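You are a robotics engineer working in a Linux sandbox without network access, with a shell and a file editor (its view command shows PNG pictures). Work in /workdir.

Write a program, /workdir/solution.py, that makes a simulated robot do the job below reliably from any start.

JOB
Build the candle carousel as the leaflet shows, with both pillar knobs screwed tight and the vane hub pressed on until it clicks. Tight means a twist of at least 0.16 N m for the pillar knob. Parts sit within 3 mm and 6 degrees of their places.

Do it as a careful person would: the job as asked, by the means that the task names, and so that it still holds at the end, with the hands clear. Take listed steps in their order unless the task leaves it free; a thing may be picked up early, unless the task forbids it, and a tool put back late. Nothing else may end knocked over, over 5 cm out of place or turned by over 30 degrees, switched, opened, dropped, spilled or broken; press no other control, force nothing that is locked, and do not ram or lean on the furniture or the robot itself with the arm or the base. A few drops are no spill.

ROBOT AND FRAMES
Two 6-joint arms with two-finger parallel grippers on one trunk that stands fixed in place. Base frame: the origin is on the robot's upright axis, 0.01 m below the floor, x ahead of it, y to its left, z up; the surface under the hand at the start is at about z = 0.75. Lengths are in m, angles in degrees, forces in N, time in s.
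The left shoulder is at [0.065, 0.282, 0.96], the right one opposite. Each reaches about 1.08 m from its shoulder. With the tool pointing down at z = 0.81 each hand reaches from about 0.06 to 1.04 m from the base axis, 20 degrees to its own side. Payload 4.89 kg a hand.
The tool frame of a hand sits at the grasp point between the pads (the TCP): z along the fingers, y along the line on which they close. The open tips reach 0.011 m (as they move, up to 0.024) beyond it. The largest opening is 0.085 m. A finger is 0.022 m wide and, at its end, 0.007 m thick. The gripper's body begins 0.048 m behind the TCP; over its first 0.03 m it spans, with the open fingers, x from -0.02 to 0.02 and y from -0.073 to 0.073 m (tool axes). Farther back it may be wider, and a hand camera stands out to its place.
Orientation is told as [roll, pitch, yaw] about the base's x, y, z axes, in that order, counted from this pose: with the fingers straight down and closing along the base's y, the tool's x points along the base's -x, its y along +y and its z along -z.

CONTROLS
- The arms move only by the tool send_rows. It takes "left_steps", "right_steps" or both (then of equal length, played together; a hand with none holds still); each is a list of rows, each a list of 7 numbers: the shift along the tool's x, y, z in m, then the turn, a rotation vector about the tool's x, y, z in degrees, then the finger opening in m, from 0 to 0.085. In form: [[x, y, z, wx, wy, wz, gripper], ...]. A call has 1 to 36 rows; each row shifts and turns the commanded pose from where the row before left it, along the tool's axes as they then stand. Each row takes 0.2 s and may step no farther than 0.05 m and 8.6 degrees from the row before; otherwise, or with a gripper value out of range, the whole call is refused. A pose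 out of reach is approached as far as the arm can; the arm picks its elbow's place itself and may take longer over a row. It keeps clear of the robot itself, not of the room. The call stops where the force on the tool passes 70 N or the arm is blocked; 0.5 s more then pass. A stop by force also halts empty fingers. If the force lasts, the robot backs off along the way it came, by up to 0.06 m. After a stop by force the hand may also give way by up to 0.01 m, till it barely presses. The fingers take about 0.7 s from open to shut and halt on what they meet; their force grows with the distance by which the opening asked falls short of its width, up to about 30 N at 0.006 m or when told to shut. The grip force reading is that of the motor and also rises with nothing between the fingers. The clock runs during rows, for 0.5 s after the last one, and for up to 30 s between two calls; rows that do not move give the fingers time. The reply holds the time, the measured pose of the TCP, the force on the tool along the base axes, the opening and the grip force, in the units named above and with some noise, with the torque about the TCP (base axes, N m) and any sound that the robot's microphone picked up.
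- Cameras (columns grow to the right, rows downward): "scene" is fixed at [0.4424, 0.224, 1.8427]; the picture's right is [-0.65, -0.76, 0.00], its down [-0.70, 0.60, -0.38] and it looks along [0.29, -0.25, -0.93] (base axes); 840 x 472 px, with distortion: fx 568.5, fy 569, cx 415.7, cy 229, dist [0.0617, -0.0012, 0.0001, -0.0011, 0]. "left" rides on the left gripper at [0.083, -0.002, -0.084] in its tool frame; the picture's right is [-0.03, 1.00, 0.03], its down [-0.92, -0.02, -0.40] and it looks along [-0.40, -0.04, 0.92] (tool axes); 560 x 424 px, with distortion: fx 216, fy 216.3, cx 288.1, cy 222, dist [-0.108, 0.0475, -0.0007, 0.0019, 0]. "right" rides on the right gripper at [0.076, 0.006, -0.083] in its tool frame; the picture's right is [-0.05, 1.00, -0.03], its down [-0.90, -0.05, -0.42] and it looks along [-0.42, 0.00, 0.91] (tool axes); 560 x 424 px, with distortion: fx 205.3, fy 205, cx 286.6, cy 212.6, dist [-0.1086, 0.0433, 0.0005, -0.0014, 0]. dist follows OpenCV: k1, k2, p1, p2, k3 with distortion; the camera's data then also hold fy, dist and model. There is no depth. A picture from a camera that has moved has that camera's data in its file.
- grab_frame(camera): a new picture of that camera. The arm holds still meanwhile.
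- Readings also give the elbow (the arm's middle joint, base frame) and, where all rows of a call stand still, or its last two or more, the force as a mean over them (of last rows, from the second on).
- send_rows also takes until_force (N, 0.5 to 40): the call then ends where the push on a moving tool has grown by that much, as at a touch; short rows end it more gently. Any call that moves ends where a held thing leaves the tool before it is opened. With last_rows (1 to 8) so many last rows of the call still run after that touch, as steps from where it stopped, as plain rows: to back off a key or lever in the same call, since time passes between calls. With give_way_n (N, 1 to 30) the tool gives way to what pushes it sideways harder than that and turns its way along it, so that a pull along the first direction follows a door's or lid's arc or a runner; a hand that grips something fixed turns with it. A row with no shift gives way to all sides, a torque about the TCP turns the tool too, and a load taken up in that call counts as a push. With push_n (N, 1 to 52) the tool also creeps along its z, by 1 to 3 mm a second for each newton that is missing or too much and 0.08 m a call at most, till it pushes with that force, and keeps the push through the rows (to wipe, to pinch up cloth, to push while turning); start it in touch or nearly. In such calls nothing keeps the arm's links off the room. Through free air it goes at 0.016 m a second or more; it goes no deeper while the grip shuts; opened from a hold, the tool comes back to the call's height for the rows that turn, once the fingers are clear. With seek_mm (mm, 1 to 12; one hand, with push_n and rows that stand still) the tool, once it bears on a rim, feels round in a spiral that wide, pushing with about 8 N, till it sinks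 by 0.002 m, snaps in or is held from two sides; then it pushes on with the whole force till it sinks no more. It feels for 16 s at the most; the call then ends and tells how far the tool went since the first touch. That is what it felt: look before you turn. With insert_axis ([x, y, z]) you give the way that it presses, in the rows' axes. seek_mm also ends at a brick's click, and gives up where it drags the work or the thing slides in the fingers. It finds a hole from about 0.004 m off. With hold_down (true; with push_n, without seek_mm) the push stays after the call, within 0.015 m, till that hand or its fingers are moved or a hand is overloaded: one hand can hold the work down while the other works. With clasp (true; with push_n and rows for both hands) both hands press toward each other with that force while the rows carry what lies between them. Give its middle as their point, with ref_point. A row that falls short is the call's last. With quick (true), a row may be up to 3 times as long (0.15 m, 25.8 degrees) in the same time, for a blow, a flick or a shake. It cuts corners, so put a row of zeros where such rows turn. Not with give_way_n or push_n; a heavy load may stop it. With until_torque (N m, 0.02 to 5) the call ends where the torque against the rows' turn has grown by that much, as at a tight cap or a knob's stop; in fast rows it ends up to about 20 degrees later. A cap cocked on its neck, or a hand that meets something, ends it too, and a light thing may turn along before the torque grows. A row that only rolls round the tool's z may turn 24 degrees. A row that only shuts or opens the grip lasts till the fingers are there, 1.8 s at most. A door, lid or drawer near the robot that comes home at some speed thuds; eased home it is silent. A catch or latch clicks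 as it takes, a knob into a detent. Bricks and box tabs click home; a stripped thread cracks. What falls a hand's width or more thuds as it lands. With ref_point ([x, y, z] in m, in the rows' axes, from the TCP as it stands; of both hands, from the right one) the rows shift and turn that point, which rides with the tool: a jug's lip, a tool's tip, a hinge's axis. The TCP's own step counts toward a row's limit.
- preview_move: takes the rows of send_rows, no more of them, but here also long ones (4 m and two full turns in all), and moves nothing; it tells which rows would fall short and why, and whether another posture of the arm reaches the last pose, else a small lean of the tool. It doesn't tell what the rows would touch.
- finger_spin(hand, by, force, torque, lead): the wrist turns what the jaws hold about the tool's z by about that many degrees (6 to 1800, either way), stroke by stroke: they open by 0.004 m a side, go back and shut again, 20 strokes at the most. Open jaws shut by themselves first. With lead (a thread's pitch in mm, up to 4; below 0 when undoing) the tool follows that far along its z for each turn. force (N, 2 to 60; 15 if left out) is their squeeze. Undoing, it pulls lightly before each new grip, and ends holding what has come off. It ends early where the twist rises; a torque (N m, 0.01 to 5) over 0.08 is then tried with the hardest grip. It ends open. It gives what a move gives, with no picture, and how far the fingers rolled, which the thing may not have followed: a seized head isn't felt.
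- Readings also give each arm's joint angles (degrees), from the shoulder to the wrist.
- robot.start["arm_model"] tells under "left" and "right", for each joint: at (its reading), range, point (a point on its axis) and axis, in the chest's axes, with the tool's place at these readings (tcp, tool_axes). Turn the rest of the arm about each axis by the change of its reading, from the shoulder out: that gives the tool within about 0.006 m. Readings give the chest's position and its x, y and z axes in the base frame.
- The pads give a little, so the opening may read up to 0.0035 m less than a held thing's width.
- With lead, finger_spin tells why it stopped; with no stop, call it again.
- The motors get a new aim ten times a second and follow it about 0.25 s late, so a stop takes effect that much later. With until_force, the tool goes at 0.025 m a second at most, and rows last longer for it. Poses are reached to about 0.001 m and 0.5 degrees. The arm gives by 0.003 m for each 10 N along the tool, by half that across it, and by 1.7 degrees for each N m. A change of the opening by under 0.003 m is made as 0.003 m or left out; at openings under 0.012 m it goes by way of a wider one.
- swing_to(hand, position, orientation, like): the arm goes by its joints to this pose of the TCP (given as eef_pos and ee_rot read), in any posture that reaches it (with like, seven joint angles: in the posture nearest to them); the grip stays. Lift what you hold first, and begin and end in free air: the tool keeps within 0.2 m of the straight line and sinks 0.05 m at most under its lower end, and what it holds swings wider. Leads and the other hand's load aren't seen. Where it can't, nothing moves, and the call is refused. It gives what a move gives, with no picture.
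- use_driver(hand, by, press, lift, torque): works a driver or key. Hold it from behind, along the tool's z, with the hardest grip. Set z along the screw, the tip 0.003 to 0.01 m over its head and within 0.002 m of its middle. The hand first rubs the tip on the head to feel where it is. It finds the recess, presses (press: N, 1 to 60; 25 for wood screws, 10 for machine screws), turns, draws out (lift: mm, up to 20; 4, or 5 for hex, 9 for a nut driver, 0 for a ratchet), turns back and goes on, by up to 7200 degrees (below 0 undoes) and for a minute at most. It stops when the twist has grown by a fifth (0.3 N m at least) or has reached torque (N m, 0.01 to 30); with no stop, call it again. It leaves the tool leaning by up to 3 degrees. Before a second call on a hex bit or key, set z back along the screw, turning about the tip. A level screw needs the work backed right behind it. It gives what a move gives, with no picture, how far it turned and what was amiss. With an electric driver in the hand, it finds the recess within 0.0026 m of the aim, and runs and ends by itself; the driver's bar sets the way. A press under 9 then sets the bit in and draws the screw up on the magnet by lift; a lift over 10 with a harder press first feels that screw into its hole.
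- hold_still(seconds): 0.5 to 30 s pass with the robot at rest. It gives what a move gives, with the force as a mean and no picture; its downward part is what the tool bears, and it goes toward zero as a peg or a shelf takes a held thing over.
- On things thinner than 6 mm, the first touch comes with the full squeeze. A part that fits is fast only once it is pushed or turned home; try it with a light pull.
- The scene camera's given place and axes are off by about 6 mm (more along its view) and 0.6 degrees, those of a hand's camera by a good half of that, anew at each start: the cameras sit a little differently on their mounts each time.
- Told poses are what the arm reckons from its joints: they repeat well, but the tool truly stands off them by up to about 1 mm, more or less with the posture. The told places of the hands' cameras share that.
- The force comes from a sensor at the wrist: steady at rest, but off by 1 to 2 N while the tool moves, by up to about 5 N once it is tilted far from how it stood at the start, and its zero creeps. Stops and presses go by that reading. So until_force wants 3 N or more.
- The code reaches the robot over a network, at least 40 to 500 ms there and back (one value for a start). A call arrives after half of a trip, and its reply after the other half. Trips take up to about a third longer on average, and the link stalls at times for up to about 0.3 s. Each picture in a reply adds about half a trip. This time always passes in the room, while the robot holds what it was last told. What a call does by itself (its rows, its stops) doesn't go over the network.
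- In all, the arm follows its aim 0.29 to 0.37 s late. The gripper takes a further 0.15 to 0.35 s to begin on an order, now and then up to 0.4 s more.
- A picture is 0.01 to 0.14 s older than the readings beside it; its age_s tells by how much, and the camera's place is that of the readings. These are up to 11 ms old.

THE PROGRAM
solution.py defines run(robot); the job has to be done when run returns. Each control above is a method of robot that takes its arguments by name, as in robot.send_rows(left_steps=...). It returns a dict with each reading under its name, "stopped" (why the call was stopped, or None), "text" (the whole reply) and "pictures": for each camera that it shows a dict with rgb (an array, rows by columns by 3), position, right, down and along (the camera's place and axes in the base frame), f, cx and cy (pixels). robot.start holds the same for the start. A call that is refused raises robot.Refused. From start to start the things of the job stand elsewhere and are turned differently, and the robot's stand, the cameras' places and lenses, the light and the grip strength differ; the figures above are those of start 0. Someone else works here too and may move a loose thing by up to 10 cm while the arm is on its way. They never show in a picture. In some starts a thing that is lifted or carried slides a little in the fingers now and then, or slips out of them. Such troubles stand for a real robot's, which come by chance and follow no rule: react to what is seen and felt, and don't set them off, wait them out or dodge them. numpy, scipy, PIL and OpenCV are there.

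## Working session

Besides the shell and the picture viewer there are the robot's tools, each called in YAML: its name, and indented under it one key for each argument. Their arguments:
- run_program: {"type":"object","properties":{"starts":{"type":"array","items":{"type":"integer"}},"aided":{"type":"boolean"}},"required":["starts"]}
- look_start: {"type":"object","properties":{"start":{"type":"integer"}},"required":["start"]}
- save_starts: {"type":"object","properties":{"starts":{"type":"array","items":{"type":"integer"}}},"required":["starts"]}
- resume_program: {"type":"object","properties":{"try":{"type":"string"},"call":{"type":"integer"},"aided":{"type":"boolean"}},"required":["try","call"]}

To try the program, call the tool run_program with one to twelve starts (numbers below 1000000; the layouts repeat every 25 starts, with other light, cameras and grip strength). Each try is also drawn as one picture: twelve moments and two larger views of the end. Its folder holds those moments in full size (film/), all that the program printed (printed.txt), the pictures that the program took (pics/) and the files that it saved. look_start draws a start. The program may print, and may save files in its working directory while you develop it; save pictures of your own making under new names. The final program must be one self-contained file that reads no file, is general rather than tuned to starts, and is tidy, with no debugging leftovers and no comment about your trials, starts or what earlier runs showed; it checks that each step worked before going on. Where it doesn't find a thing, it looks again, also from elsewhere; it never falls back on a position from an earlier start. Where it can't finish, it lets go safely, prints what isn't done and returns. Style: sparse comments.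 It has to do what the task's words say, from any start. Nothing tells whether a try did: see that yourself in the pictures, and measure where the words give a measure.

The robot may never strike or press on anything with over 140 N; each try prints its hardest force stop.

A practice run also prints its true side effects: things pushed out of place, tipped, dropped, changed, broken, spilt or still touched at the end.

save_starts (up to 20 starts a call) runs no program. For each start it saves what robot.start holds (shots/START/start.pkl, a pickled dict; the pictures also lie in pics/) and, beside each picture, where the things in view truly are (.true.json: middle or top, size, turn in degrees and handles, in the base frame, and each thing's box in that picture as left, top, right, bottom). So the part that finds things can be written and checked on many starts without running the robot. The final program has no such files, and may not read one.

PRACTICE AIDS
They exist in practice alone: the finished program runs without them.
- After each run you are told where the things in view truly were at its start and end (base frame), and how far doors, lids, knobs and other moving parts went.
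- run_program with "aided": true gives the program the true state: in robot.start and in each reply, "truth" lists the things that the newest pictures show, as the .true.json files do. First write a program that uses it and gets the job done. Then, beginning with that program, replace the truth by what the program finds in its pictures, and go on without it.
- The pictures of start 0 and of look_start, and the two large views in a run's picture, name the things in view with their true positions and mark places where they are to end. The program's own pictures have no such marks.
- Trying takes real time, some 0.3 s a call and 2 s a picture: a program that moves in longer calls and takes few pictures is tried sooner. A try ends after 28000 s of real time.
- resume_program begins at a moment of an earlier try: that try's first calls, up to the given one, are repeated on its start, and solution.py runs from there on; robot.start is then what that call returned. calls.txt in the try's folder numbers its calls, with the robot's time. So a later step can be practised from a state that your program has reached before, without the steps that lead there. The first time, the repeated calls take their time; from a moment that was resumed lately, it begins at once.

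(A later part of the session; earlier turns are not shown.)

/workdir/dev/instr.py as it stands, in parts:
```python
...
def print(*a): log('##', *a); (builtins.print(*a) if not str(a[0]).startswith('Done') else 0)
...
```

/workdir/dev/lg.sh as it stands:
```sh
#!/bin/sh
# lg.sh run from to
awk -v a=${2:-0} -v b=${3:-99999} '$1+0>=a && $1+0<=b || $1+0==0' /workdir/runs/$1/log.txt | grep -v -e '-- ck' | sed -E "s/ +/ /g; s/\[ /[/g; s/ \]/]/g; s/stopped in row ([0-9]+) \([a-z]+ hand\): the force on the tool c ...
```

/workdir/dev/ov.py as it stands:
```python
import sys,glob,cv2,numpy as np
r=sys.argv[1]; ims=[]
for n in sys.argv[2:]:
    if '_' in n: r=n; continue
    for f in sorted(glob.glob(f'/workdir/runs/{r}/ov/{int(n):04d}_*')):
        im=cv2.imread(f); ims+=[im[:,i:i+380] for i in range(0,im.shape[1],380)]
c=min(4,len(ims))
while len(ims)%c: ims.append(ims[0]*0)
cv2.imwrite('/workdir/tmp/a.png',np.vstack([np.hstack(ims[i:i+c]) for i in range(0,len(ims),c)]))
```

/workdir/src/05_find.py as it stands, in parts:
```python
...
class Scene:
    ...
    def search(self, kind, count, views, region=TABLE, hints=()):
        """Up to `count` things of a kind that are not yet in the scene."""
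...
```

run_program:
  starts: [101,103,107,110,114,116]
  aided: true

```text
start 101: the program ran to its end; ended at 1708 s after 862 calls; force stops 0; side effects: none; picture: runs/030_start101/film.png
truly, at the start (base frame, m): carousel base middle [0.923, -0.109, 0.817], turned 94.0 degrees; turntable middle [0.967, -0.541, 0.83], turned -46.0 degrees; snowman middle [0.969, -0.285, 0.769], turned -66.0 degrees; fir tree middle [0.648, -0.119, 0.769], turned 30.0 degrees; fir tree middle [0.927, -0.287, 0.769], turned -176.0 degrees; pillar middle [0.916, -0.383, 0.807], turned -89.0 degrees; pillar middle [0.91, -0.429, 0.807], turned 34.0 degrees; crossbar middle [0.732, -0.08, 0.745], turned 86.0 degrees; vane middle [0.7, 0.304, 0.745], turned 56.0 degrees; vane middle [0.624, 0.091, 0.745], turned 80.0 degrees; vane middle [0.72, 0.112, 0.745], turned 82.0 degrees; vane middle [0.818, 0.317, 0.745], turned 28.0 degrees; vane middle [0.817, 0.111, 0.761], turned -18.0 degrees; vane middle [0.795, 0.042, 0.761], turned -18.0 degrees; cream tealight middle [0.691, -0.551, 0.747], turned -20.0 degrees; cream tealight middle [0.681, -0.375, 0.747], turned -118.0 degrees
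truly, at the end (base frame, m): carousel base middle [0.867, -0.142, 0.817], turned 103.0 degrees; turntable middle [0.867, -0.142, 0.84], turned -127.0 degrees; snowman middle [0.84, -0.141, 0.82], turned -97.0 degrees; fir tree middle [0.864, -0.169, 0.82], turned 110.0 degrees; fir tree middle [0.892, -0.132, 0.821], turned 12.0 degrees; pillar middle [0.85, -0.069, 0.817], turned -25.0 degrees; pillar middle [0.884, -0.213, 0.817], turned 142.0 degrees; crossbar middle [0.867, -0.141, 0.879], turned -77.0 degrees; vane middle [0.801, -0.157, 0.92], turned -167.0 degrees; vane middle [0.846, -0.206, 0.92], turned -107.0 degrees; vane middle [0.911, -0.191, 0.921], turned -47.0 degrees; vane middle [0.821, -0.093, 0.92], turned 133.0 degrees; vane middle [0.886, -0.079, 0.921], turned 73.0 degrees; vane middle [0.931, -0.128, 0.921], turned 13.0 degrees; cream tealight middle [0.908, -0.077, 0.769], turned -128.0 degrees; cream tealight middle [0.827, -0.206, 0.769], turned -60.0 degrees
Trying again: the fingers met something beside the vane.
Looking for the vane.
Trying again: the left arm did not arrive.
Trying again: the left arm did not arrive.
Looking for the vane.
The carousel is built.

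start 103: the program ran to its end; ended at 446 s after 288 calls; force stops 0; side effects: none; picture: runs/030_start103/film.png
truly, at the start (base frame, m): carousel base middle [0.868, 0.055, 0.815], turned -99.0 degrees; turntable middle [0.995, -0.383, 0.816], turned -154.0 degrees; snowman middle [0.849, -0.38, 0.767], turned -89.0 degrees; fir tree middle [0.779, -0.145, 0.767], turned 62.0 degrees; fir tree middle [0.881, -0.258, 0.767], turned 108.0 degrees; pillar middle [0.943, -0.132, 0.805], turned -75.0 degrees; pillar middle [0.941, -0.181, 0.805], turned -157.0 degrees; crossbar middle [0.704, -0.022, 0.743], turned -78.0 degrees; vane middle [0.692, 0.318, 0.759], turned -7.0 degrees; vane middle [0.684, 0.246, 0.759], turned -7.0 degrees; vane middle [0.676, 0.175, 0.759], turned -7.0 degrees; vane middle [0.897, 0.376, 0.744], turned -103.0 degrees; vane middle [0.983, 0.239, 0.744], turned -122.0 degrees; vane middle [0.681, 0.421, 0.744], turned -160.0 degrees; cream tealight middle [0.661, 0.093, 0.745], turned -98.0 degrees; cream tealight middle [0.695, -0.174, 0.745], turned -73.0 degrees
truly, at the end (base frame, m): carousel base middle [0.8, 0.003, 0.815], turned -77.0 degrees; turntable middle [0.855, -0.398, 0.732], turned -153.0 degrees; snowman middle [0.83, -0.324, 0.749], turned -153.0 degrees; fir tree middle [0.779, -0.145, 0.767], turned 62.0 degrees; fir tree middle [0.881, -0.258, 0.767], turned 108.0 degrees; pillar middle [0.943, -0.132, 0.805], turned -75.0 degrees; pillar middle [0.941, -0.181, 0.805], turned -157.0 degrees; crossbar middle [0.71, -0.107, 0.743], turned -60.0 degrees; vane middle [0.692, 0.318, 0.759], turned -7.0 degrees; vane middle [0.684, 0.246, 0.759], turned -7.0 degrees; vane middle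 [0.676, 0.175, 0.759], turned -7.0 degrees; vane middle [0.897, 0.376, 0.744], turned -103.0 degrees; vane middle [0.983, 0.239, 0.744], turned -122.0 degrees; vane middle [0.681, 0.421, 0.744], turned -160.0 degrees; cream tealight middle [0.761, -0.062, 0.767], turned -129.0 degrees; cream tealight middle [0.839, 0.068, 0.767], turned -149.0 degrees
Looking for the pillar.
Trying again: something has been moved.
Looking for the turntable.
Stopped, as a turntable is nowhere to be seen. Not done: turntable, tree, snowman, pillar, crossbar, knob, hub, vane.

start 107: the program ran to its end; ended at 4349 s after 1667 calls; force stops 0; side effects: none; picture: runs/030_start107/film.png
truly, at the start (base frame, m): carousel base middle [0.857, -0.326, 0.816], turned 174.0 degrees; turntable middle [0.857, -0.644, 0.817], turned -27.0 degrees; snowman middle [0.577, -0.419, 0.768], turned -158.0 degrees; fir tree middle [0.639, -0.378, 0.768], turned -12.0 degrees; fir tree middle [0.671, -0.672, 0.768], turned 17.0 degrees; pillar middle [0.763, -0.464, 0.806], turned 59.0 degrees; pillar middle [0.761, -0.504, 0.806], turned -7.0 degrees; crossbar middle [0.605, -0.207, 0.744], turned 104.0 degrees; vane middle [0.805, 0.158, 0.744], turned 179.0 degrees; vane middle [0.701, -0.255, 0.744], turned -95.0 degrees; vane middle [0.756, 0.037, 0.744], turned 71.0 degrees; vane middle [1.016, 0.026, 0.744], turned -104.0 degrees; vane middle [0.855, -0.172, 0.744], turned 148.0 degrees; vane middle [0.953, -0.118, 0.744], turned -29.0 degrees; cream tealight middle [0.571, -0.496, 0.746], turned 166.0 degrees; cream tealight middle [0.576, -0.334, 0.746], turned -106.0 degrees
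truly, at the end (base frame, m): carousel base middle [0.857, -0.326, 0.816], turned 174.0 degrees; turntable middle [0.665, -0.72, 0.732], turned 164.0 degrees; snowman middle [0.577, -0.419, 0.768], turned -158.0 degrees; fir tree middle [0.639, -0.378, 0.768], turned -12.0 degrees; fir tree middle [0.671, -0.672, 0.768], turned 17.0 degrees; pillar middle [0.763, -0.464, 0.806], turned 58.0 degrees; pillar middle [0.76, -0.504, 0.806], turned -7.0 degrees; crossbar middle [0.605, -0.207, 0.744], turned 104.0 degrees; vane middle [0.805, 0.158, 0.744], turned 179.0 degrees; vane middle [0.701, -0.255, 0.744], turned -95.0 degrees; vane middle [0.756, 0.037, 0.744], turned 71.0 degrees; vane middle [1.016, 0.026, 0.744], turned -104.0 degrees; vane middle [0.855, -0.172, 0.744], turned 148.0 degrees; vane middle [0.953, -0.118, 0.744], turned -29.0 degrees; cream tealight middle [0.798, -0.373, 0.768], turned -171.0 degrees; cream tealight middle [0.81, -0.267, 0.768], turned -83.0 degrees
Looking for the turntable.
Trying again: no free way for the right arm.
Looking for the turntable.
Trying again: no free way for the right arm.
Looking for the turntable.
Trying again: no free way for the right arm.
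Looking for the turntable.
Trying again: no free way for the right arm.
Looking for the turntable.
Trying again: no free way for the right arm.
Looking for the turntable.
Trying again: no free way for the right arm.
Looking for the turntable.
Trying again: no free way for the right arm.
Looking for the turntable.
Trying again: no free way for the right arm.
Looking for the turntable.
Trying again: no free way for the right arm.
Looking for the turntable.
Trying again: no free way for the right arm.
Looking for the turntable.
Trying again: no free way for the right arm.
Looking for the turntable.
Trying again: no free way for the right arm.
Looking for the turntable.
Trying again: no free way for the right arm.
Looking for the turntable.
Trying again: no free way for the right arm.
Looking for the turntable.
Trying again: no free way for the right arm.
Looking for the turntable.
Trying again: no free way for the right arm.
Looking for the turntable.
Trying again: no free way for the right arm.
Looking for the turntable.
Trying again: no free way for the right arm.
Looking for the turntable.
Trying again: no free way for the right arm.
Looking for the turntable.
Trying again: no free way for the right arm.
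Looking for the turntable.
Trying again: no free way for the right arm.
Looking for the turntable.
Trying again: no free way for the right arm.
Looking for the turntable.
Trying again: no free way for the right arm.
Looking for the turntable.
Trying again: no free way for the right arm.
Looking for the turntable.
Trying again: no free way for the right arm.
Looking for the turntable.
Trying again: no free way for the right arm.
Looking for the turntable.
Trying again: no free way for the right arm.
Looking for the turntable.
Trying again: no free way for the right arm.
Looking for the turntable.
Trying again: no free way for the right arm.
Looking for the turntable.
Trying again: no free way for the right arm.
Looking for the turntable.
Trying again: no free way for the right arm.
Looking for the turntable.
Trying again: the right arm did not arrive.
Looking for the turntable.
Trying again: no free way for the right arm.
Stopped, as too many tries at the tealight. Not done: tealight, turntable, tree, snowman, pillar, crossbar, knob, hub, vane.

start 110: the program ran to its end; ended at 423 s after 249 calls; force stops 0; side effects: none; picture: runs/030_start110/film.png
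truly, at the start (base frame, m): carousel base middle [0.866, -0.24, 0.825], turned -101.0 degrees; turntable middle [0.804, -0.565, 0.838], turned 37.0 degrees; snowman middle [0.753, -0.463, 0.777], turned -63.0 degrees; fir tree middle [0.715, -0.573, 0.777], turned 142.0 degrees; fir tree middle [0.804, -0.068, 0.777], turned 158.0 degrees; pillar middle [0.845, -0.426, 0.815], turned 135.0 degrees; pillar middle [0.845, -0.489, 0.815], turned -28.0 degrees; crossbar middle [0.693, -0.179, 0.753], turned 86.0 degrees; vane middle [0.822, 0.118, 0.754], turned -121.0 degrees; vane middle [0.764, 0.23, 0.754], turned -127.0 degrees; vane middle [0.764, -0.01, 0.769], turned -9.0 degrees; vane middle [1.035, 0.133, 0.754], turned -98.0 degrees; vane middle [0.934, 0.0, 0.769], turned 17.0 degrees; vane middle [0.955, -0.069, 0.769], turned 17.0 degrees; cream tealight middle [0.64, -0.196, 0.755], turned 173.0 degrees; cream tealight middle [0.691, -0.365, 0.755], turned -175.0 degrees
truly, at the end (base frame, m): carousel base middle [0.866, -0.24, 0.825], turned -101.0 degrees; turntable middle [0.804, -0.565, 0.838], turned 37.0 degrees; snowman middle [0.753, -0.463, 0.777], turned -63.0 degrees; fir tree middle [0.715, -0.573, 0.777], turned 142.0 degrees; fir tree middle [0.804, -0.068, 0.777], turned 158.0 degrees; pillar middle [0.845, -0.426, 0.815], turned 135.0 degrees; pillar middle [0.845, -0.489, 0.815], turned -28.0 degrees; crossbar middle [0.693, -0.179, 0.753], turned 86.0 degrees; vane middle [0.822, 0.118, 0.754], turned -121.0 degrees; vane middle [0.764, 0.23, 0.754], turned -127.0 degrees; vane middle [0.764, -0.01, 0.769], turned -9.0 degrees; vane middle [1.035, 0.133, 0.754], turned -98.0 degrees; vane middle [0.934, 0.0, 0.769], turned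 17.0 degrees; vane middle [0.955, -0.069, 0.769], turned 17.0 degrees; cream tealight middle [0.908, -0.302, 0.777], turned 132.0 degrees; cream tealight middle [0.803, -0.283, 0.777], turned -141.0 degrees
Looking for the base.
Trying again: the left arm did not arrive.
Trying again: the left arm did not arrive.
Trying again: the left arm did not arrive.
Trying again: the left arm did not arrive.
Trying again: the left arm did not arrive.
Trying again: the left arm did not arrive.
Trying again: the left arm did not arrive.
Trying again: the left arm did not arrive.
Trying again: the left arm did not arrive.
Trying again: the left arm did not arrive.
Trying again: the left arm did not arrive.
Trying again: the left arm did not arrive.
Trying again: the left arm did not arrive.
Trying again: the left arm did not arrive.
Trying again: the left arm did not arrive.
Trying again: the left arm did not arrive.
Trying again: the left arm did not arrive.
Trying again: the left arm did not arrive.
Trying again: the left arm did not arrive.
Trying again: the left arm did not arrive.
Trying again: the left arm did not arrive.
Trying again: the left arm did not arrive.
Trying again: the left arm did not arrive.
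Trying again: the left arm did not arrive.
Trying again: the left arm did not arrive.
Trying again: the left arm did not arrive.
Trying again: the left arm did not arrive.
Trying again: the left arm did not arrive.
Trying again: the left arm did not arrive.
Trying again: the left arm did not arrive.
Trying again: the left arm did not arrive.
Trying again: the left arm did not arrive.
Trying again: the left arm did not arrive.
Trying again: the left arm did not arrive.
Trying again: the left arm did not arrive.
Trying again: the left arm did not arrive.
Trying again: the left arm did not arrive.
Trying again: the left arm did not arrive.
Trying again: the left arm did not arrive.
Trying again: the left arm did not arrive.
Trying again: the left arm did not arrive.
Trying again: the left arm did not arrive.
Trying again: the left arm did not arrive.
Trying again: the left arm did not arrive.
Trying again: the left arm did not arrive.
Trying again: the left arm did not arrive.
Trying again: the left arm did not arrive.
Trying again: the left arm did not arrive.
Trying again: the left arm did not arrive.
Trying again: the left arm did not arrive.
Trying again: the left arm did not arrive.
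Stopped, as too many tries at the tealight. Not done: tealight, turntable, tree, snowman, pillar, crossbar, knob, hub, vane.

start 114: the program ran to its end; ended at 816 s after 512 calls; force stops 0; side effects: whirl knob0 on the floor; picture: runs/030_start114/film.png
truly, at the start (base frame, m): carousel base middle [0.831, -0.042, 0.826], turned -109.0 degrees; turntable middle [0.884, -0.435, 0.839], turned -18.0 degrees; snowman middle [0.725, -0.346, 0.778], turned -45.0 degrees; fir tree middle [0.976, -0.182, 0.778], turned -177.0 degrees; fir tree middle [0.671, -0.456, 0.778], turned -126.0 degrees; pillar middle [0.926, -0.287, 0.816], turned -66.0 degrees; pillar middle [0.903, -0.322, 0.816], turned 146.0 degrees; crossbar middle [0.636, -0.055, 0.754], turned 80.0 degrees; vane middle [0.703, 0.398, 0.754], turned 145.0 degrees; vane middle [0.679, 0.188, 0.769], turned 4.0 degrees; vane middle [0.724, 0.119, 0.754], turned -97.0 degrees; vane middle [0.975, 0.369, 0.754], turned 45.0 degrees; vane middle [0.947, 0.245, 0.754], turned -8.0 degrees; vane middle [0.945, 0.167, 0.754], turned -15.0 degrees; cream tealight middle [0.675, -0.392, 0.756], turned -68.0 degrees; cream tealight middle [0.822, -0.261, 0.756], turned 167.0 degrees
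truly, at the end (base frame, m): carousel base middle [0.792, -0.01, 0.826], turned -61.0 degrees; turntable middle [0.791, -0.01, 0.849], turned -132.0 degrees; snowman middle [0.77, -0.023, 0.83], turned -11.0 degrees; fir tree middle [0.817, -0.001, 0.83], turned 53.0 degrees; fir tree middle [0.771, 0.009, 0.829], turned -174.0 degrees; pillar middle [0.827, -0.075, 0.826], turned 39.0 degrees; pillar middle [0.757, 0.055, 0.826], turned 142.0 degrees; crossbar middle [0.791, -0.01, 0.888], turned -62.0 degrees; vane middle [0.703, 0.398, 0.754], turned 145.0 degrees; vane middle [0.679, 0.188, 0.769], turned 4.0 degrees; vane middle [0.721, 0.122, 0.754], turned -98.0 degrees; vane middle [0.975, 0.369, 0.754], turned 45.0 degrees; vane middle [0.947, 0.245, 0.754], turned -8.0 degrees; vane middle [0.945, 0.167, 0.754], turned -15.0 degrees; cream tealight middle [0.812, 0.063, 0.778], turned 66.0 degrees; cream tealight middle [0.719, 0.011, 0.778], turned 167.0 degrees
Trying again: something has been moved.
Looking for the tealight.
Looking for the vane.
Trying again: the tree or its seat has turned.
Stopped, as a knob does not come tight. Not done: knob, hub, vane.

start 116: the program ran to its end; ended at 2138 s after 1201 calls; force stops 0; side effects: none; picture: runs/030_start116/film.png
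truly, at the start (base frame, m): carousel base middle [0.849, -0.145, 0.816], turned -100.0 degrees; turntable middle [1.006, -0.564, 0.817], turned -91.0 degrees; snowman middle [0.653, -0.45, 0.768], turned 128.0 degrees; fir tree middle [0.766, -0.291, 0.768], turned -53.0 degrees; fir tree middle [0.881, -0.317, 0.768], turned 112.0 degrees; pillar middle [0.862, -0.376, 0.806], turned -150.0 degrees; pillar middle [0.88, -0.42, 0.806], turned 166.0 degrees; crossbar middle [0.695, -0.146, 0.744], turned -106.0 degrees; vane middle [0.673, 0.158, 0.744], turned 75.0 degrees; vane middle [0.788, 0.04, 0.744], turned -75.0 degrees; vane middle [0.848, 0.312, 0.744], turned 126.0 degrees; vane middle [0.995, 0.103, 0.744], turned 171.0 degrees; vane middle [0.983, 0.033, 0.744], turned 177.0 degrees; vane middle [1.085, 0.268, 0.744], turned 32.0 degrees; cream tealight middle [0.805, -0.344, 0.746], turned -69.0 degrees; cream tealight middle [0.755, -0.44, 0.746], turned 24.0 degrees
truly, at the end (base frame, m): carousel base middle [0.851, -0.14, 0.816], turned -97.0 degrees; turntable middle [0.852, -0.139, 0.839], turned 160.0 degrees; snowman middle [0.825, -0.144, 0.82], turned 152.0 degrees; fir tree middle [0.861, -0.115, 0.82], turned -179.0 degrees; fir tree middle [0.869, -0.161, 0.82], turned -14.0 degrees; pillar middle [0.861, -0.066, 0.816], turned -120.0 degrees; pillar middle [0.842, -0.213, 0.816], turned -142.0 degrees; crossbar middle [0.851, -0.14, 0.878], turned -98.0 degrees; vane middle [0.888, -0.083, 0.919], turned 57.0 degrees; vane middle [0.919, -0.142, 0.919], turned -3.0 degrees; vane middle [0.786, -0.136, 0.92], turned 177.0 degrees; vane middle [0.816, -0.195, 0.921], turned -123.0 degrees; vane middle [0.822, -0.08, 0.92], turned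 117.0 degrees; vane middle [0.883, -0.198, 0.92], turned -63.0 degrees; cream tealight middle [0.792, -0.186, 0.768], turned 30.0 degrees; cream tealight middle [0.805, -0.08, 0.768], turned 92.0 degrees
Looking for the base.
Looking for the crossbar.
Trying again: something has been moved.
Looking for the tealight.
Trying again: the vane was not gripped properly.
Looking for the vane.
Trying again: the vane was not gripped properly.
Looking for the vane.
Trying again: the vane was not gripped properly.
Looking for the vane.
Trying again: the vane was not gripped properly.
Looking for the vane.
Trying again: the vane was not gripped properly.
Looking for the vane.
Trying again: the vane was not gripped properly.
Looking for the vane.
Trying again: the vane was not gripped properly.
Looking for the vane.
Trying again: the vane was not gripped properly.
Looking for the vane.
Trying again: the vane was not gripped properly.
Looking for the vane.
Trying again: the vane was not gripped properly.
Looking for the vane.
Trying again: the vane was not gripped properly.
Looking for the vane.
Trying again: the vane was not gripped properly.
Looking for the vane.
The carousel is built.
```

```bash
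cd /workdir; tail -qn1 runs/030_*/log.txt; grep -n -e 'PICK crossbar' -e 'PICK knob' -e 'PICK hub' -e 'PICK vane' runs/030_start101/log.txt | cut -c1-40; sh dev/lg.sh 030_start101 $(grep 'PICK crossbar' runs/030_start101/log.txt | cut -d' ' -f1 | head -1) $(grep 'PICK vane' runs/030_start101/log.txt | cut -d' ' -f1 | sed -n 2p) | cut -c1-260
```

```text
862 1708s END cpu79 mem595
288 446s END cpu35 mem588
1667 4348s END cpu798 mem609
249 423s END cpu74 mem529
512 816s END cpu48 mem527
1201 2138s END cpu136 mem501
148:418 649s PICK crossbar right [732.4 
163:463 719s PICK knob right [ 774.7 -36
178:498 925s PICK knob right [ 858.5 -42
196:536 1148s PICK hub right [ 771.6 -59
215:573 1206s PICK vane right [750.8  56
226:608 1256s PICK vane right [773.3 124
239:636 1303s PICK vane right [618.5  45
247:656 1344s PICK vane right [619.1  44
263:690 1424s PICK vane right [ 664.7 -4
274:723 1468s PICK vane left [777.8 293.
286:757 1518s PICK vane left [675.  264.
310:821 1635s PICK vane right [715.7  66
418 m2 base .71 d[-.6 -.3 0] err[-.6 -.8 .1] | pillar .62 d[-.1 -.3 .2] r[.3 -.4 .5] err[.1 -.4 .2] tilt .5/0
418 PICK crossbar right [732.4 -80.4 739.1] tool [0 12 85.7] cost 2.1 final
423 confirm crossbar True .87 moved [-.2 .6 0] err[.2 .2 .1] 
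426 confirm crossbar True .92 moved [-.2 .1 0] err[.1 .3 .1] 
433 opening 24.0 of 24.4
433 MOUNT crossbar tool [0 12.2 -70.7]
439 m2 base .68 d[.2 .3 0] err[-.4 -.5 .1] | turntable .71 d[0 0 0] r[-.3 .5 5] err[1.2 -1 0] tilt 2.6/3 | crossbar .79 d[-.5 .1 2.9] r[.4 .1 .1] err[.2 -.7 -.1] tilt .1/0
445 m2 base .70 d[.4 -.4 0] err[0 -.9 .1] | turntable .66 d[0 0 0] r[.4 -.5 .4] err[.8 -.9 0] tilt 2.2/3 | crossbar .68 d[.3 -.1 -.1] r[.1 .1 .1] err[1.4 -.3 -.2] tilt .2/1
454 m2 base .69 d[-.1 .2 0] err[-.1 -.7 .1] | crossbar .78 d[0 0 .1] r[-.3 -.3 -.1] err[1.1 -.9 .4] tilt .6/1
457 send r {uf4.5} F [.3 -.2 1.3] g24.0 STOP14
458 send r {uf7 gw2} F [-.2 -.1 1.8] g24.0 STOP5
459 send r {'push_n': 8, 'seek_mm': 3, 'insert_axis': [-.2096185629038217, -.0, .9777832367586062]} F [-.6 -.3 2] g24.0 stopped in row 2 (right hand): it sank and bears again, or is held from two sides; the commanded pose is now the measured one 
459 release at [862.8 -139 133.3] F [-.6 -.3 2]
463 m2 base .62 d[-.3 0 0] r[0 0 .5] err[-.4 -.7 .1] | crossbar .80 d[-.3 .4 0] r[-.2 -.2 -.5] err[.9 -.2 .1] tilt .3/0
463 PICK knob right [774.7 -368.1 739.2] tool [0 0 0] cost .9 final
466 confirm knob True .87 moved [.8 1.3 0] -
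469 confirm knob True .81 moved [-.1 0 0] -
473 opening 24.8 of 25.4
473 MOUNT knob tool [0 0 19.4]
480 m2 base .69 d[.2 .6 0] err[-.2 0 .1] | crossbar .71 d[-.1 .1 0] err[.9 .2 .1] tilt .3/0 | knob .72 d[-.1 0 -.2] r[0 -3.3 0] -
486 m2 base .73 d[.2 -.4 0] err[0 -.4 .1] | crossbar .74 d[-.2 0 0] err[1 0 .1] tilt .3/0 | knob .67 d[.8 0 .3] r[0 5 0] -
491 send r {uf4.5} F [.7 .9 1.2] g24.8 STOP7
492 fing r {'hand': 'right', 'by': 1800, 'force': 15, 'torque': .21, 'lead': 1.25} F [0 .1 .6] g38.1 
493 fing r {'hand': 'right', 'by': 1800, 'force': 15, 'torque': .21, 'lead': 1.25} F [0 .2 .5] g38.1 
494 fing r {'hand': 'right', 'by': 1800, 'force': 15, 'torque': .21, 'lead': 1.25} F [-.2 .4 .5] g38.1 the twist at the wrist rose to the torque asked for 
494 release at [839.2 -69.3 152.1] F [-.2 .4 .5]
498 m2 base .73 d[.3 3 0] err[.4 -.5 .1] | crossbar .67 d[-.2 0 0] err[1.3 -.8 .1] tilt .3/0
498 PICK knob right [858.5 -423.2 739.3] tool [0 0 -15.1] cost .9 final
501 confirm knob True .82 moved [.8 0 0] -
504 confirm knob True .79 moved [-.2 -.1 0] -
508 opening 25.1 of 25.4
508 MOUNT knob tool [0 0 4.3]
513 m2 base .69 d[-.5 .7 0] err[-.1 .2 .1] | crossbar .62 d[0 0 0] err[.9 -.1 .1] tilt .3/0 | knob .67 d[.7 0 0] r[0 .5 0] -
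519 m2 base .70 d[0 -.3 0] err[-.1 -.1 .1] | crossbar .67 d[-.1 0 0] err[.9 -.3 .1] tilt .3/0 | knob .56 d[0 .1 -2.4] r[0 -6.2 0] -
522 send r {uf4.5} F [-.5 .2 1.3] g25.1 STOP5
526 m2 base .72 d[.1 -.4 0] err[0 -.5 .1] | crossbar .65 d[-.1 .1 0] err[1 -.6 .1] tilt .3/0 | knob .63 d[-.9 .1 1.4] r[0 -1.4 0] -
528 send r {uf4.5} F [.1 .6 1.7] g25.1 STOP5
529 send r {'push_n': 8, 'seek_mm': 3, 'insert_axis': [-.12289522517700308, 5.55524998195497e-07, .9924196509684728]} F [3.6 4 7.8] g24.3 
530 fing r {'hand': 'right', 'by': 1800, 'force': 15, 'torque': .21, 'lead': 1.25} F [.2 .5 1] g37.5 
531 fing r {'hand': 'right', 'by': 1800, 'force': 15, 'torque': .21, 'lead': 1.25} F [0 .6 .5] g36.7 
532 fing r {'hand': 'right', 'by': 1800, 'force': 15, 'torque': .21, 'lead': 1.25} F [-.1 .3 .6] g38.1 the twist at the wrist rose to the torque asked for 
532 release at [887.2 -206.1 150.5] F [-.1 .3 .6]
536 m2 base .78 d[4.3 -5.1 0] r[0 0 -5.8] err[.4 .5 .1] | crossbar .68 d[0 0 0] err[.4 .4 .1] tilt .3/0
536 PICK hub right [771.6 -598.2 739.8] tool [0 0 -28] cost .6 final
540 confirm hub True .81 moved [.1 .2 0] -
543 confirm hub True .84 moved [.3 0 0] -
548 opening 14.0 of 14.0
548 MOUNT hub tool [0 -.5 13.4]
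554 m2 base .62 d[0 -.1 0] err[.3 .3 .1] | crossbar .63 d[.1 0 0] err[.4 .2 .1] tilt .3/0 | turntable .64 d[0 0 0] err[.3 .3 .1] tilt .0/1 | hub .77 d[.1 -.3 .8] r[.6 -.3 -.2] -
557 m2 base .61 d[.1 -.4 0] err[.4 -.1 .1] | crossbar .71 d[0 0 0] err[.5 -.2 .1] tilt .3/0 | turntable .65 d[0 0 0] r[0 0 -.5] err[.4 -.1 .1] tilt .0/1 | hub .79 d[.2 .4 -.2] r[-.3 .6 -.2] -
562 send r {uf4.5} F [-.4 .6 1.7] g14.0 STOP14
563 send r {uf7 gw2} F [-.2 .1 7.9] g14.0 
564 send r {} F [-.2 .1 11.3] g14.0 
565 send r {} F [-.4 .2 14.7] g14.0 
566 send r {} F [-.4 .1 18.1] g14.0 
567 send r {} F [-.2 .7 18.8] g14.0 
568 send r {} F [.1 0 18.5] g14.0 ['heard: snap']
569 send r {} F [-.6 .1 7.4] g14.0 
569 release at [868.2 -141.4 164.7] F [-.6 .1 7.4]
573 m2 base .72 d[-.4 .9 0] err[0 .8 .1] | crossbar .76 d[.3 0 0] err[.1 .4 .1] tilt .3/0 | turntable .60 d[0 0 0] r[0 0 .6] err[.1 .8 .1] tilt .1/1 | hub .83 d[.3 -.7 .1] r[.5 .1 -.6] -
573 PICK vane right [750.8 56.4 760.2] tool [-1.8 -9.2 -18] cost 1.9 final
577 confirm vane True .70 moved [1.5 .1 0] err[1.2 -.1 0] tilt 3.3/3
580 confirm vane True .76 moved [0 0 0] err[1.2 -.1 0] tilt 3.3/3
587 opening 11.9 of 11.8
587 MOUNT vane tool [.1 -12.7 12.7]
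593 m2 base .59 d[.5 0 0] r[0 0 -2] err[.5 .8 .1] | hub .86 d[.2 -.4 .2] r[0 .1 2] - | vane .75 d[.6 .2 -.6] r[-.2 .3 .2] err[1.1 .6 0] tilt .4/1
599 m2 base .59 d[.2 -.3 0] r[0 0 -1.9] err[.8 .5 .1] | hub .84 d[0 0 .1] r[0 -.1 2] - | vane .68 d[.3 .2 .2] r[-.1 -.3 -.2] err[.7 .1 1.1] tilt .7/1
604 release at [886.3 -137.2 180.9] F [.2 .3 3.3]
608 m2 base .53 d[.3 .5 0] r[0 0 -.6] err[1 1 .1] | hub .82 d[-.1 1.4 0] r[-.4 -.1 .6] - | vane .65 d[-.1 .2 0] r[.7 .4 -.9] err[.1 -.3 -.1] tilt 3.4/3
608 PICK vane right [773.3 124.7 760.3] tool [-1.6 -9.1 -18] cost 2.2 final
```

View /workdir/runs/030_start101/film.png

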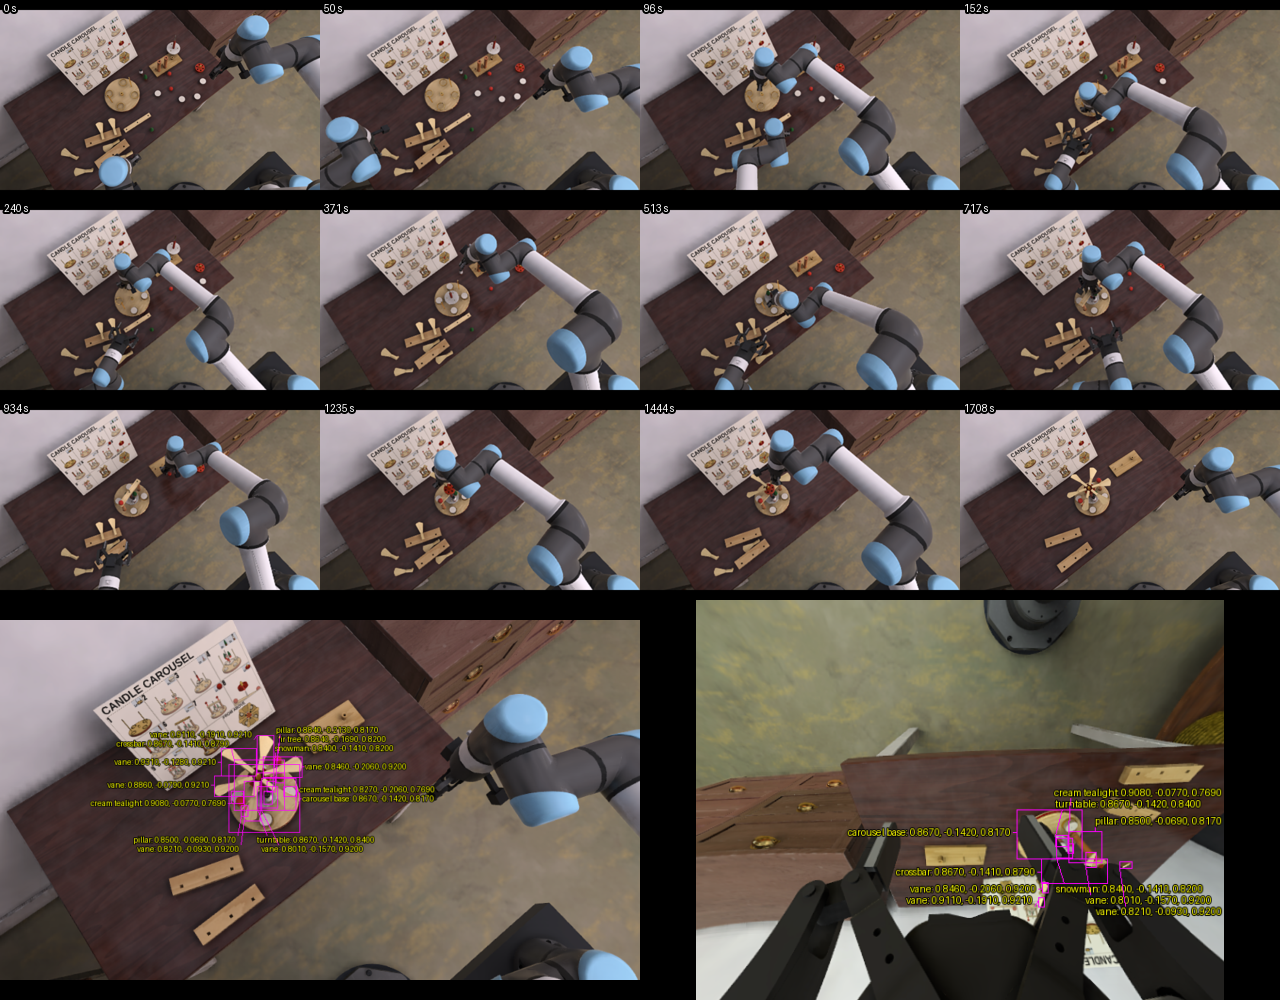

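```bash
cd /workdir; sed -i "s/s\/'until_force': \/uf\/;/s\/'until_force': \/uf\/; s\/\\\\{'push_n[^}]*\\\\}\/SEEK\/; s\/\\\\{'hand[^}]*\\\\}\/\/; s\/; the commanded pose.*\/\/;/" dev/lg.sh; sh dev/lg.sh 030_start114 $(grep 'PICK knob' runs/030_start114/log.txt | cut -d' ' -f1 | head -1) | cut -c1-260; sh dev/lg.sh 030_start116 $(grep 'PICK knob' runs/030_start116/log.txt | cut -d' ' -f1 | head -1) $(grep 'PICK vane' runs/030_start116/log.txt | cut -d' ' -f1 | head -1) | cut -c1-220; ls runs/030_start114/ov | grep knob
```

```text
483 m2 base .67 d[.1 -.3 0] r[0 0 .5] err[-.7 -1.6 -.2] | crossbar .80 d[.1 -.4 0] r[.5 .1 -.2] err[-.3 -1.4 -.3] tilt .5/0
483 PICK knob right [766.8 -499.5 748.5] tool [0 0 -14.9] cost .7 final
485 confirm knob True .86 moved [1 .2 0] -
488 confirm knob True .80 moved [-.1 .4 0] -
495 opening 24.8 of 25.4
495 MOUNT knob tool [0 -.1 17.8]
499 m1 base .75 d[.5 .1 0] err[-.2 -1.5 -.2] | crossbar .69 d[0 -.2 0] err[.1 -1.4 -.2] tilt .5/0 | knob .81 d[-1.7 .2 3.4] r[0 -.1 0] -
504 m1 base .78 d[0 .1 0] err[-.2 -1.5 -.2] | crossbar .72 d[.1 -.1 0] err[.1 -1.3 -.2] tilt .5/0 | knob .79 d[-.6 0 .7] r[0 -.3 0] -
506 send r {uf4.5} F [-.6 .1 2] g24.8 STOP6
507 fing r F [-.1 .6 .4] g0.0 the grip shut on nothing ['heard: thud, thud, thud']
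507 ## Stopped, as a knob does not come tight. Not done: knob, hub, vane.
512 END cpu48 mem527
487 m2 base .75 d[-.5 .2 0] err[-.5 -.6 0] | crossbar .80 d[.3 .4 -.1] r[.9 -.2 0] err[-.8 -.2 -.1] tilt .9/0
487 PICK knob right [651.8 -87.3 738.2] tool [0 0 15] cost .9 final
491 confirm knob True .82 moved [.5 .7 0] -
494 confirm knob True .85 moved [.1 .1 0] -
501 opening 25.2 of 25.4
501 MOUNT knob tool [0 .3 5]
506 m2 base .73 d[.4 .1 0] err[-.1 -.5 0] | crossbar .77 d[.1 -.1 0] err[.1 -.4 0] tilt .9/0 | knob .65 d[.5 .2 .2] r[0 1.1 0] -
512 m2 base .74 d[-.2 0 0] err[-.3 -.5 0] | crossbar .75 d[0 0 0] err[-.1 -.4 0] tilt .9/0 | knob .72 d[.5 -.1 -.1] r[0 1.2 0] -
517 send r {uf4.5} F [-.5 .1 .3] g25.2 STOP6
524 m2 base .74 d[.1 .2 0] err[-.2 -.4 0] | crossbar .74 d[.1 -.1 0] err[.1 -.2 0] tilt .9/0 | knob .69 d[-.1 0 .2] r[0 .3 0] -
526 send r {uf4.5} F [-.2 -1.1 .1] g25.2 STOP7
527 fing r F [-.2 .2 -.3] g38.1 
528 fing r F [.1 -.2 -.8] g37.6 
529 fing r F [-.4 0 -.7] g37.6 the twist at the wrist rose to the torque asked for 
529 release at [835.5 -218.5 151.4] F [-.4 0 -.7]
533 m2 base .76 d[.4 -2.8 0] r[0 0 -.9] err[.2 -.2 0] | crossbar .75 d[.3 -.1 0] err[.6 .3 0] tilt .9/0
533 PICK knob right [666 -271.3 738.2] tool [0 0 0] cost 1.6 final
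536 confirm knob True .85 moved [1.2 .3 0] -
539 confirm knob True .83 moved [-.3 .2 0] -
546 opening 24.5 of 25.4
546 MOUNT knob tool [0 .4 19.4]
553 m2 base .80 d[-.3 -.1 0] err[-.1 -.3 0] | crossbar .73 d[-.1 -.1 0] err[.4 0 0] tilt .9/0 | knob .73 d[.8 0 .5] r[0 2.8 0] -
559 m2 base .76 d[.2 -.2 0] err[.1 -.5 0] | crossbar .72 d[-.1 -.1 0] err[.7 -.3 0] tilt .9/0 | knob .74 d[-.3 .1 -.3] r[0 .6 0] -
563 send r {uf4.5} F [-.5 -.2 .1] g24.5 STOP6
567 m2 base .76 d[0 0 0] err[.1 -.5 0] | crossbar .73 d[-.1 0 0] err[.7 -.4 0] tilt .9/0 | knob .74 d[.1 .1 -.1] r[0 .2 0] -
572 send r {uf4.5} F [.7 .2 .6] g24.5 STOP7
573 fing r F [-.4 -.1 -.4] g37.6 
574 fing r F [-.6 .1 -.3] g37.6 
575 fing r F [-.3 .1 -.2] g37.2 the twist at the wrist rose to the torque asked for 
575 release at [861.5 -75 151.8] F [-.3 .1 -.2]
579 m2 base .77 d[2.6 8.4 0] r[0 0 3.1] err[-.3 -.2 0] | crossbar .74 d[.1 0 0] err[.3 .1 0] tilt .9/0
579 PICK hub right [667.2 -373.4 738.2] tool [0 0 -5] cost .2 final
582 confirm hub True .89 moved [.3 .6 0] -
585 confirm hub True .90 moved [.4 0 0] -
592 opening 13.9 of 14.0
592 MOUNT hub tool [0 .5 7.4]
596 m2 base .72 d[.1 0 0] err[-.1 -.2 0] | crossbar .72 d[0 .2 0] err[.2 .2 0] tilt .9/0 | turntable .75 d[0 0 0] r[0 0 -1.5] err[-.1 -.2 0] | hub .85 d[.4 .1 0] r[.1 0 .2] -
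600 m2 base .72 d[.1 0 0] err[-.1 -.1 0] | crossbar .68 d[0 .2 0] err[.1 .2 0] tilt .9/0 | turntable .72 d[0 0 0] r[.1 0 .2] err[.1 -.1 0] tilt .1/0 | hub .81 d[0 0 .3] r[-.2 .2 0] -
605 send r {uf4.5} F [-.7 -.1 .6] g13.9 STOP14
607 send r {} F [-.5 .2 7] g13.9 
608 send r {} F [-.8 .1 10.6] g13.9 
609 send r {} F [-.5 -.1 12.2] g13.9 ['heard: snap']
610 release at [850.8 -139.8 165.5] F [.1 0 .2]
614 m2 base .71 d[0 -.1 0] err[-.1 -.2 0] | crossbar .72 d[0 -.1 0] err[.2 .1 0] tilt .9/0 | turntable .74 d[0 0 0] err[.1 -.2 0] tilt .1/0 | hub .81 d[.4 -.9 -.1] r[.5 -.4 .3] -
614 PICK vane left [876 275.4 749.7] tool [41.2 -28.1 -70.3] cost 2.3 final
0485_c_knob.jpg
0488_c_knob.jpg
0499_m_knob.jpg
0504_m_knob.jpg
```

```bash
cd /workdir; python3 dev/ov.py 030_start114 499 504 030_start101 486 519 526 030_start116 512 559
```

```text
(no output)
```

View /workdir/tmp/a.png

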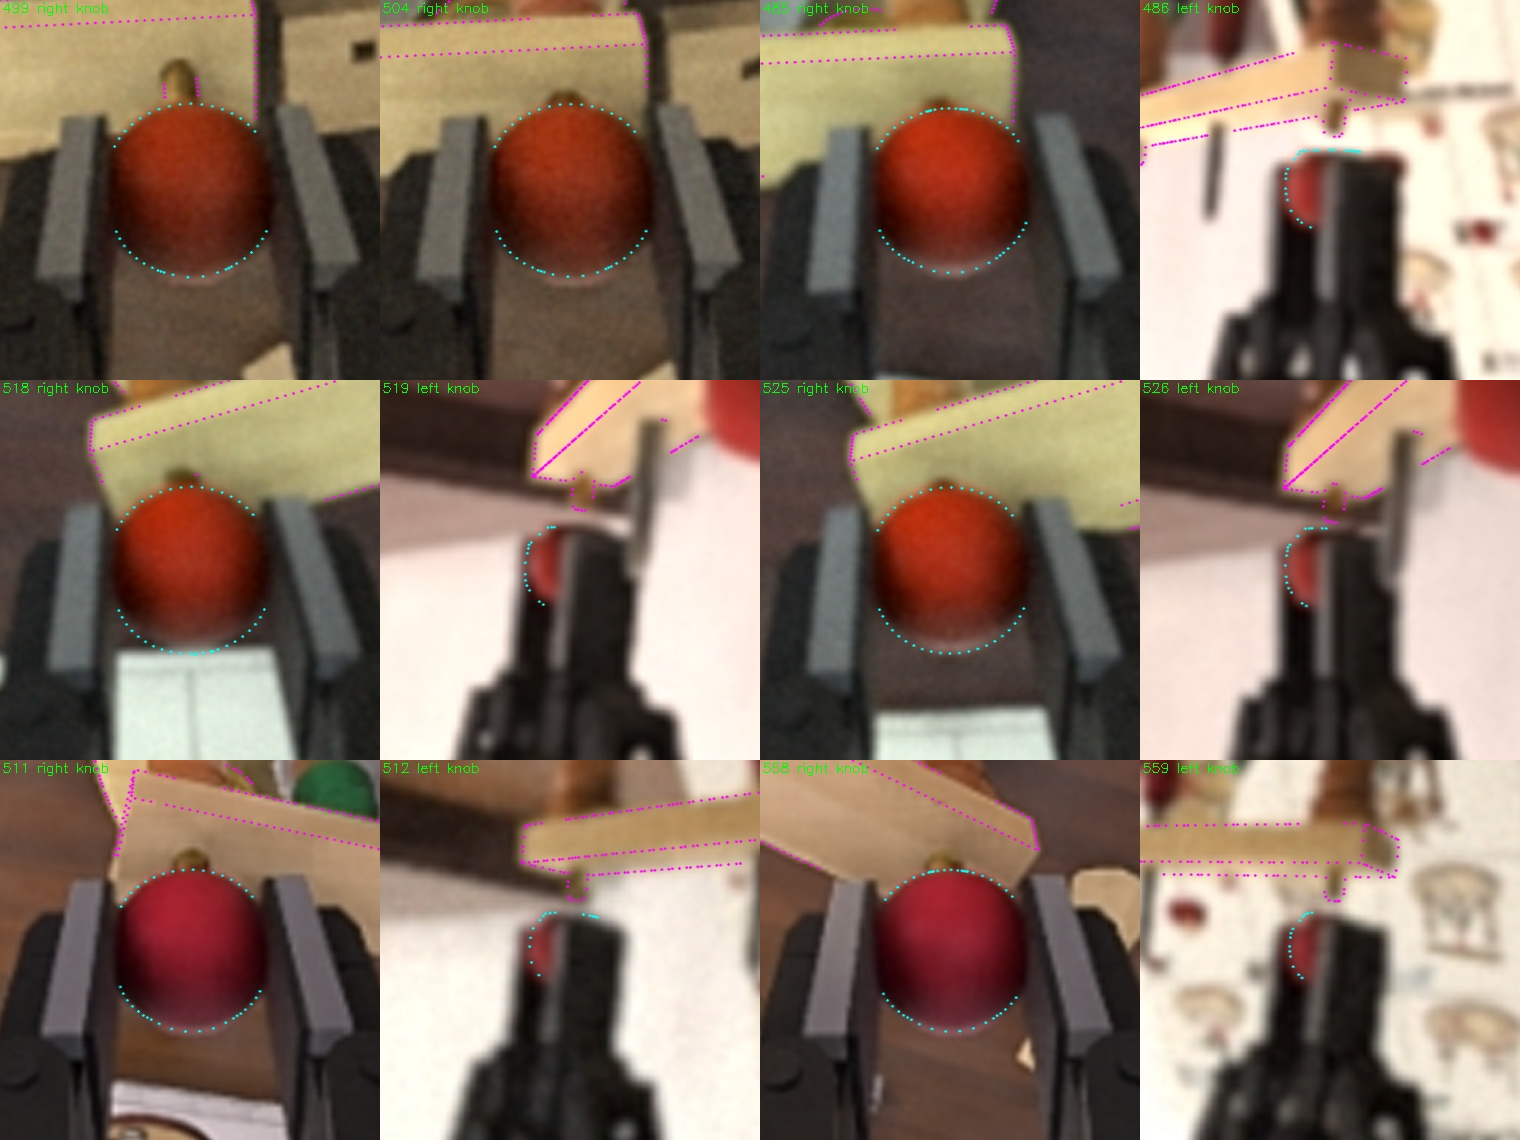

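```bash
cd /workdir; for r in 101 103 107 110 114 116; do sh dev/lg.sh 030_start$r | grep -A1 MOUNT | grep -v -e '^--' | paste - - | sed -E 's/^[0-9]+ MOUNT ([a-z]+) tool \[(.*) [-0-9.]+\]\t[0-9]+ (m[12]).*\| [a-z]+ /\1 \2 \3 /; s/err.*//' | awk -v r=$r '{s=$0; gsub(/[][dr]/," ",s)} {print r, $0}' ; done | python3 -c "
import sys,re
for l in sys.stdin:
    m=re.search(r'd\[(.*?)\]',l); r=re.search(r' r\[(.*?)\]',l)
    if not m: continue
    d=[abs(float(x)) for x in m[1].split()]; rr=[abs(float(x)) for x in r[1].split()] if r else [0]
    if max(d)>1.1 or max(rr)>2 or 'm1' in l: print(l.strip()[:100])
"; echo; sh dev/lg.sh 030_start110 100 175 | cut -c1-220 | tail -22
```

```text
101 tealight 0 .2 m2 .63 d[-.2 .1 .6] r[-.1 2.9 0]
101 tealight 0 .4 m2 .73 d[1.3 .3 .1] r[0 1.9 0]
101 snowman 2.6 -25.5 m2 .63 d[2.5 -.2 -1] r[.4 2 -.2]
101 pillar 0 -34.6 m2 .68 d[1.7 .3 -.7] r[0 .6 .1]
101 crossbar 0 12.2 m2 .79 d[-.5 .1 2.9] r[.4 .1 .1]
101 knob 0 0 m2 .72 d[-.1 0 -.2] r[0 -3.3 0] -
101 vane .7 -12.8 m2 .51 d[-.6 -.1 2.6] r[.3 .1 -.3]
103 tealight 0 -.1 m2 .78 d[-1.2 -.1 1.3] r[.1 -2.2 0]
107 tealight 0 -.1 m2 .75 d[0 -.1 1.8] r[-.2 2.8 0]
114 tealight 0 0 m2 .67 d[1.1 0 1.4] r[0 3.6 0]
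114 tree -2.9 -36 m2 .60 d[-.7 .1 1.2] r[.2 1 -.1]
114 pillar 0 -35 m2 .70 d[1.4 .8 -1.3] r[-.3 -.1 .2]
114 pillar 0 -35.2 m2 .81 d[-1.6 .1 2.1] r[.1 -.4 0]
114 crossbar 0 11.6 m2 .78 d[-.4 0 -1.2] r[.7 .5 .1]
114 knob 0 -.1 m1 .81 d[-1.7 .2 3.4] r[0 -.1 0] -
116 tealight 0 -.2 m2 .62 d[.3 .2 .7] r[0 2.2 0]
116 tealight 0 0 m2 .72 d[.7 .2 -.1] r[0 2.1 0]
116 tree -.3 -35.6 m2 .75 d[1.7 .4 -.8] r[-.1 1.3 .1]
116 snowman 2.2 -24.9 m2 .70 d[2.2 .1 -.7] r[.2 1 -.1]
116 knob 0 .4 m2 .73 d[.8 0 .5] r[0 2.8 0] -
116 vane .6 -12.4 m2 .69 d[-.2 .1 1.5] r[.6 .1 .1]
116 vane .4 35.6 m2 .79 d[-.5 .2 2] r[.9 .8 -.3]
116 vane .2 -24.6 m2 .76 d[1.2 0 -.9] r[.4 -1.3 .9]

154 ## Trying again: the left arm did not arrive.
154 SET tealight [649.8 -342.5 747.9]
156 ## Trying again: the left arm did not arrive.
156 SET tealight [649.8 -342.5 747.9]
158 ## Trying again: the left arm did not arrive.
158 SET tealight [649.8 -342.5 747.9]
160 ## Trying again: the left arm did not arrive.
160 SET tealight [649.8 -342.5 747.9]
162 ## Trying again: the left arm did not arrive.
162 SET tealight [649.8 -342.5 747.9]
164 ## Trying again: the left arm did not arrive.
164 SET tealight [649.8 -342.5 747.9]
166 ## Trying again: the left arm did not arrive.
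166 SET tealight [649.8 -342.5 747.9]
168 ## Trying again: the left arm did not arrive.
168 SET tealight [649.8 -342.5 747.9]
170 ## Trying again: the left arm did not arrive.
170 SET tealight [649.8 -342.5 747.9]
172 ## Trying again: the left arm did not arrive.
172 SET tealight [649.8 -342.5 747.9]
174 ## Trying again: the left arm did not arrive.
174 SET tealight [649.8 -342.5 747.9]
```

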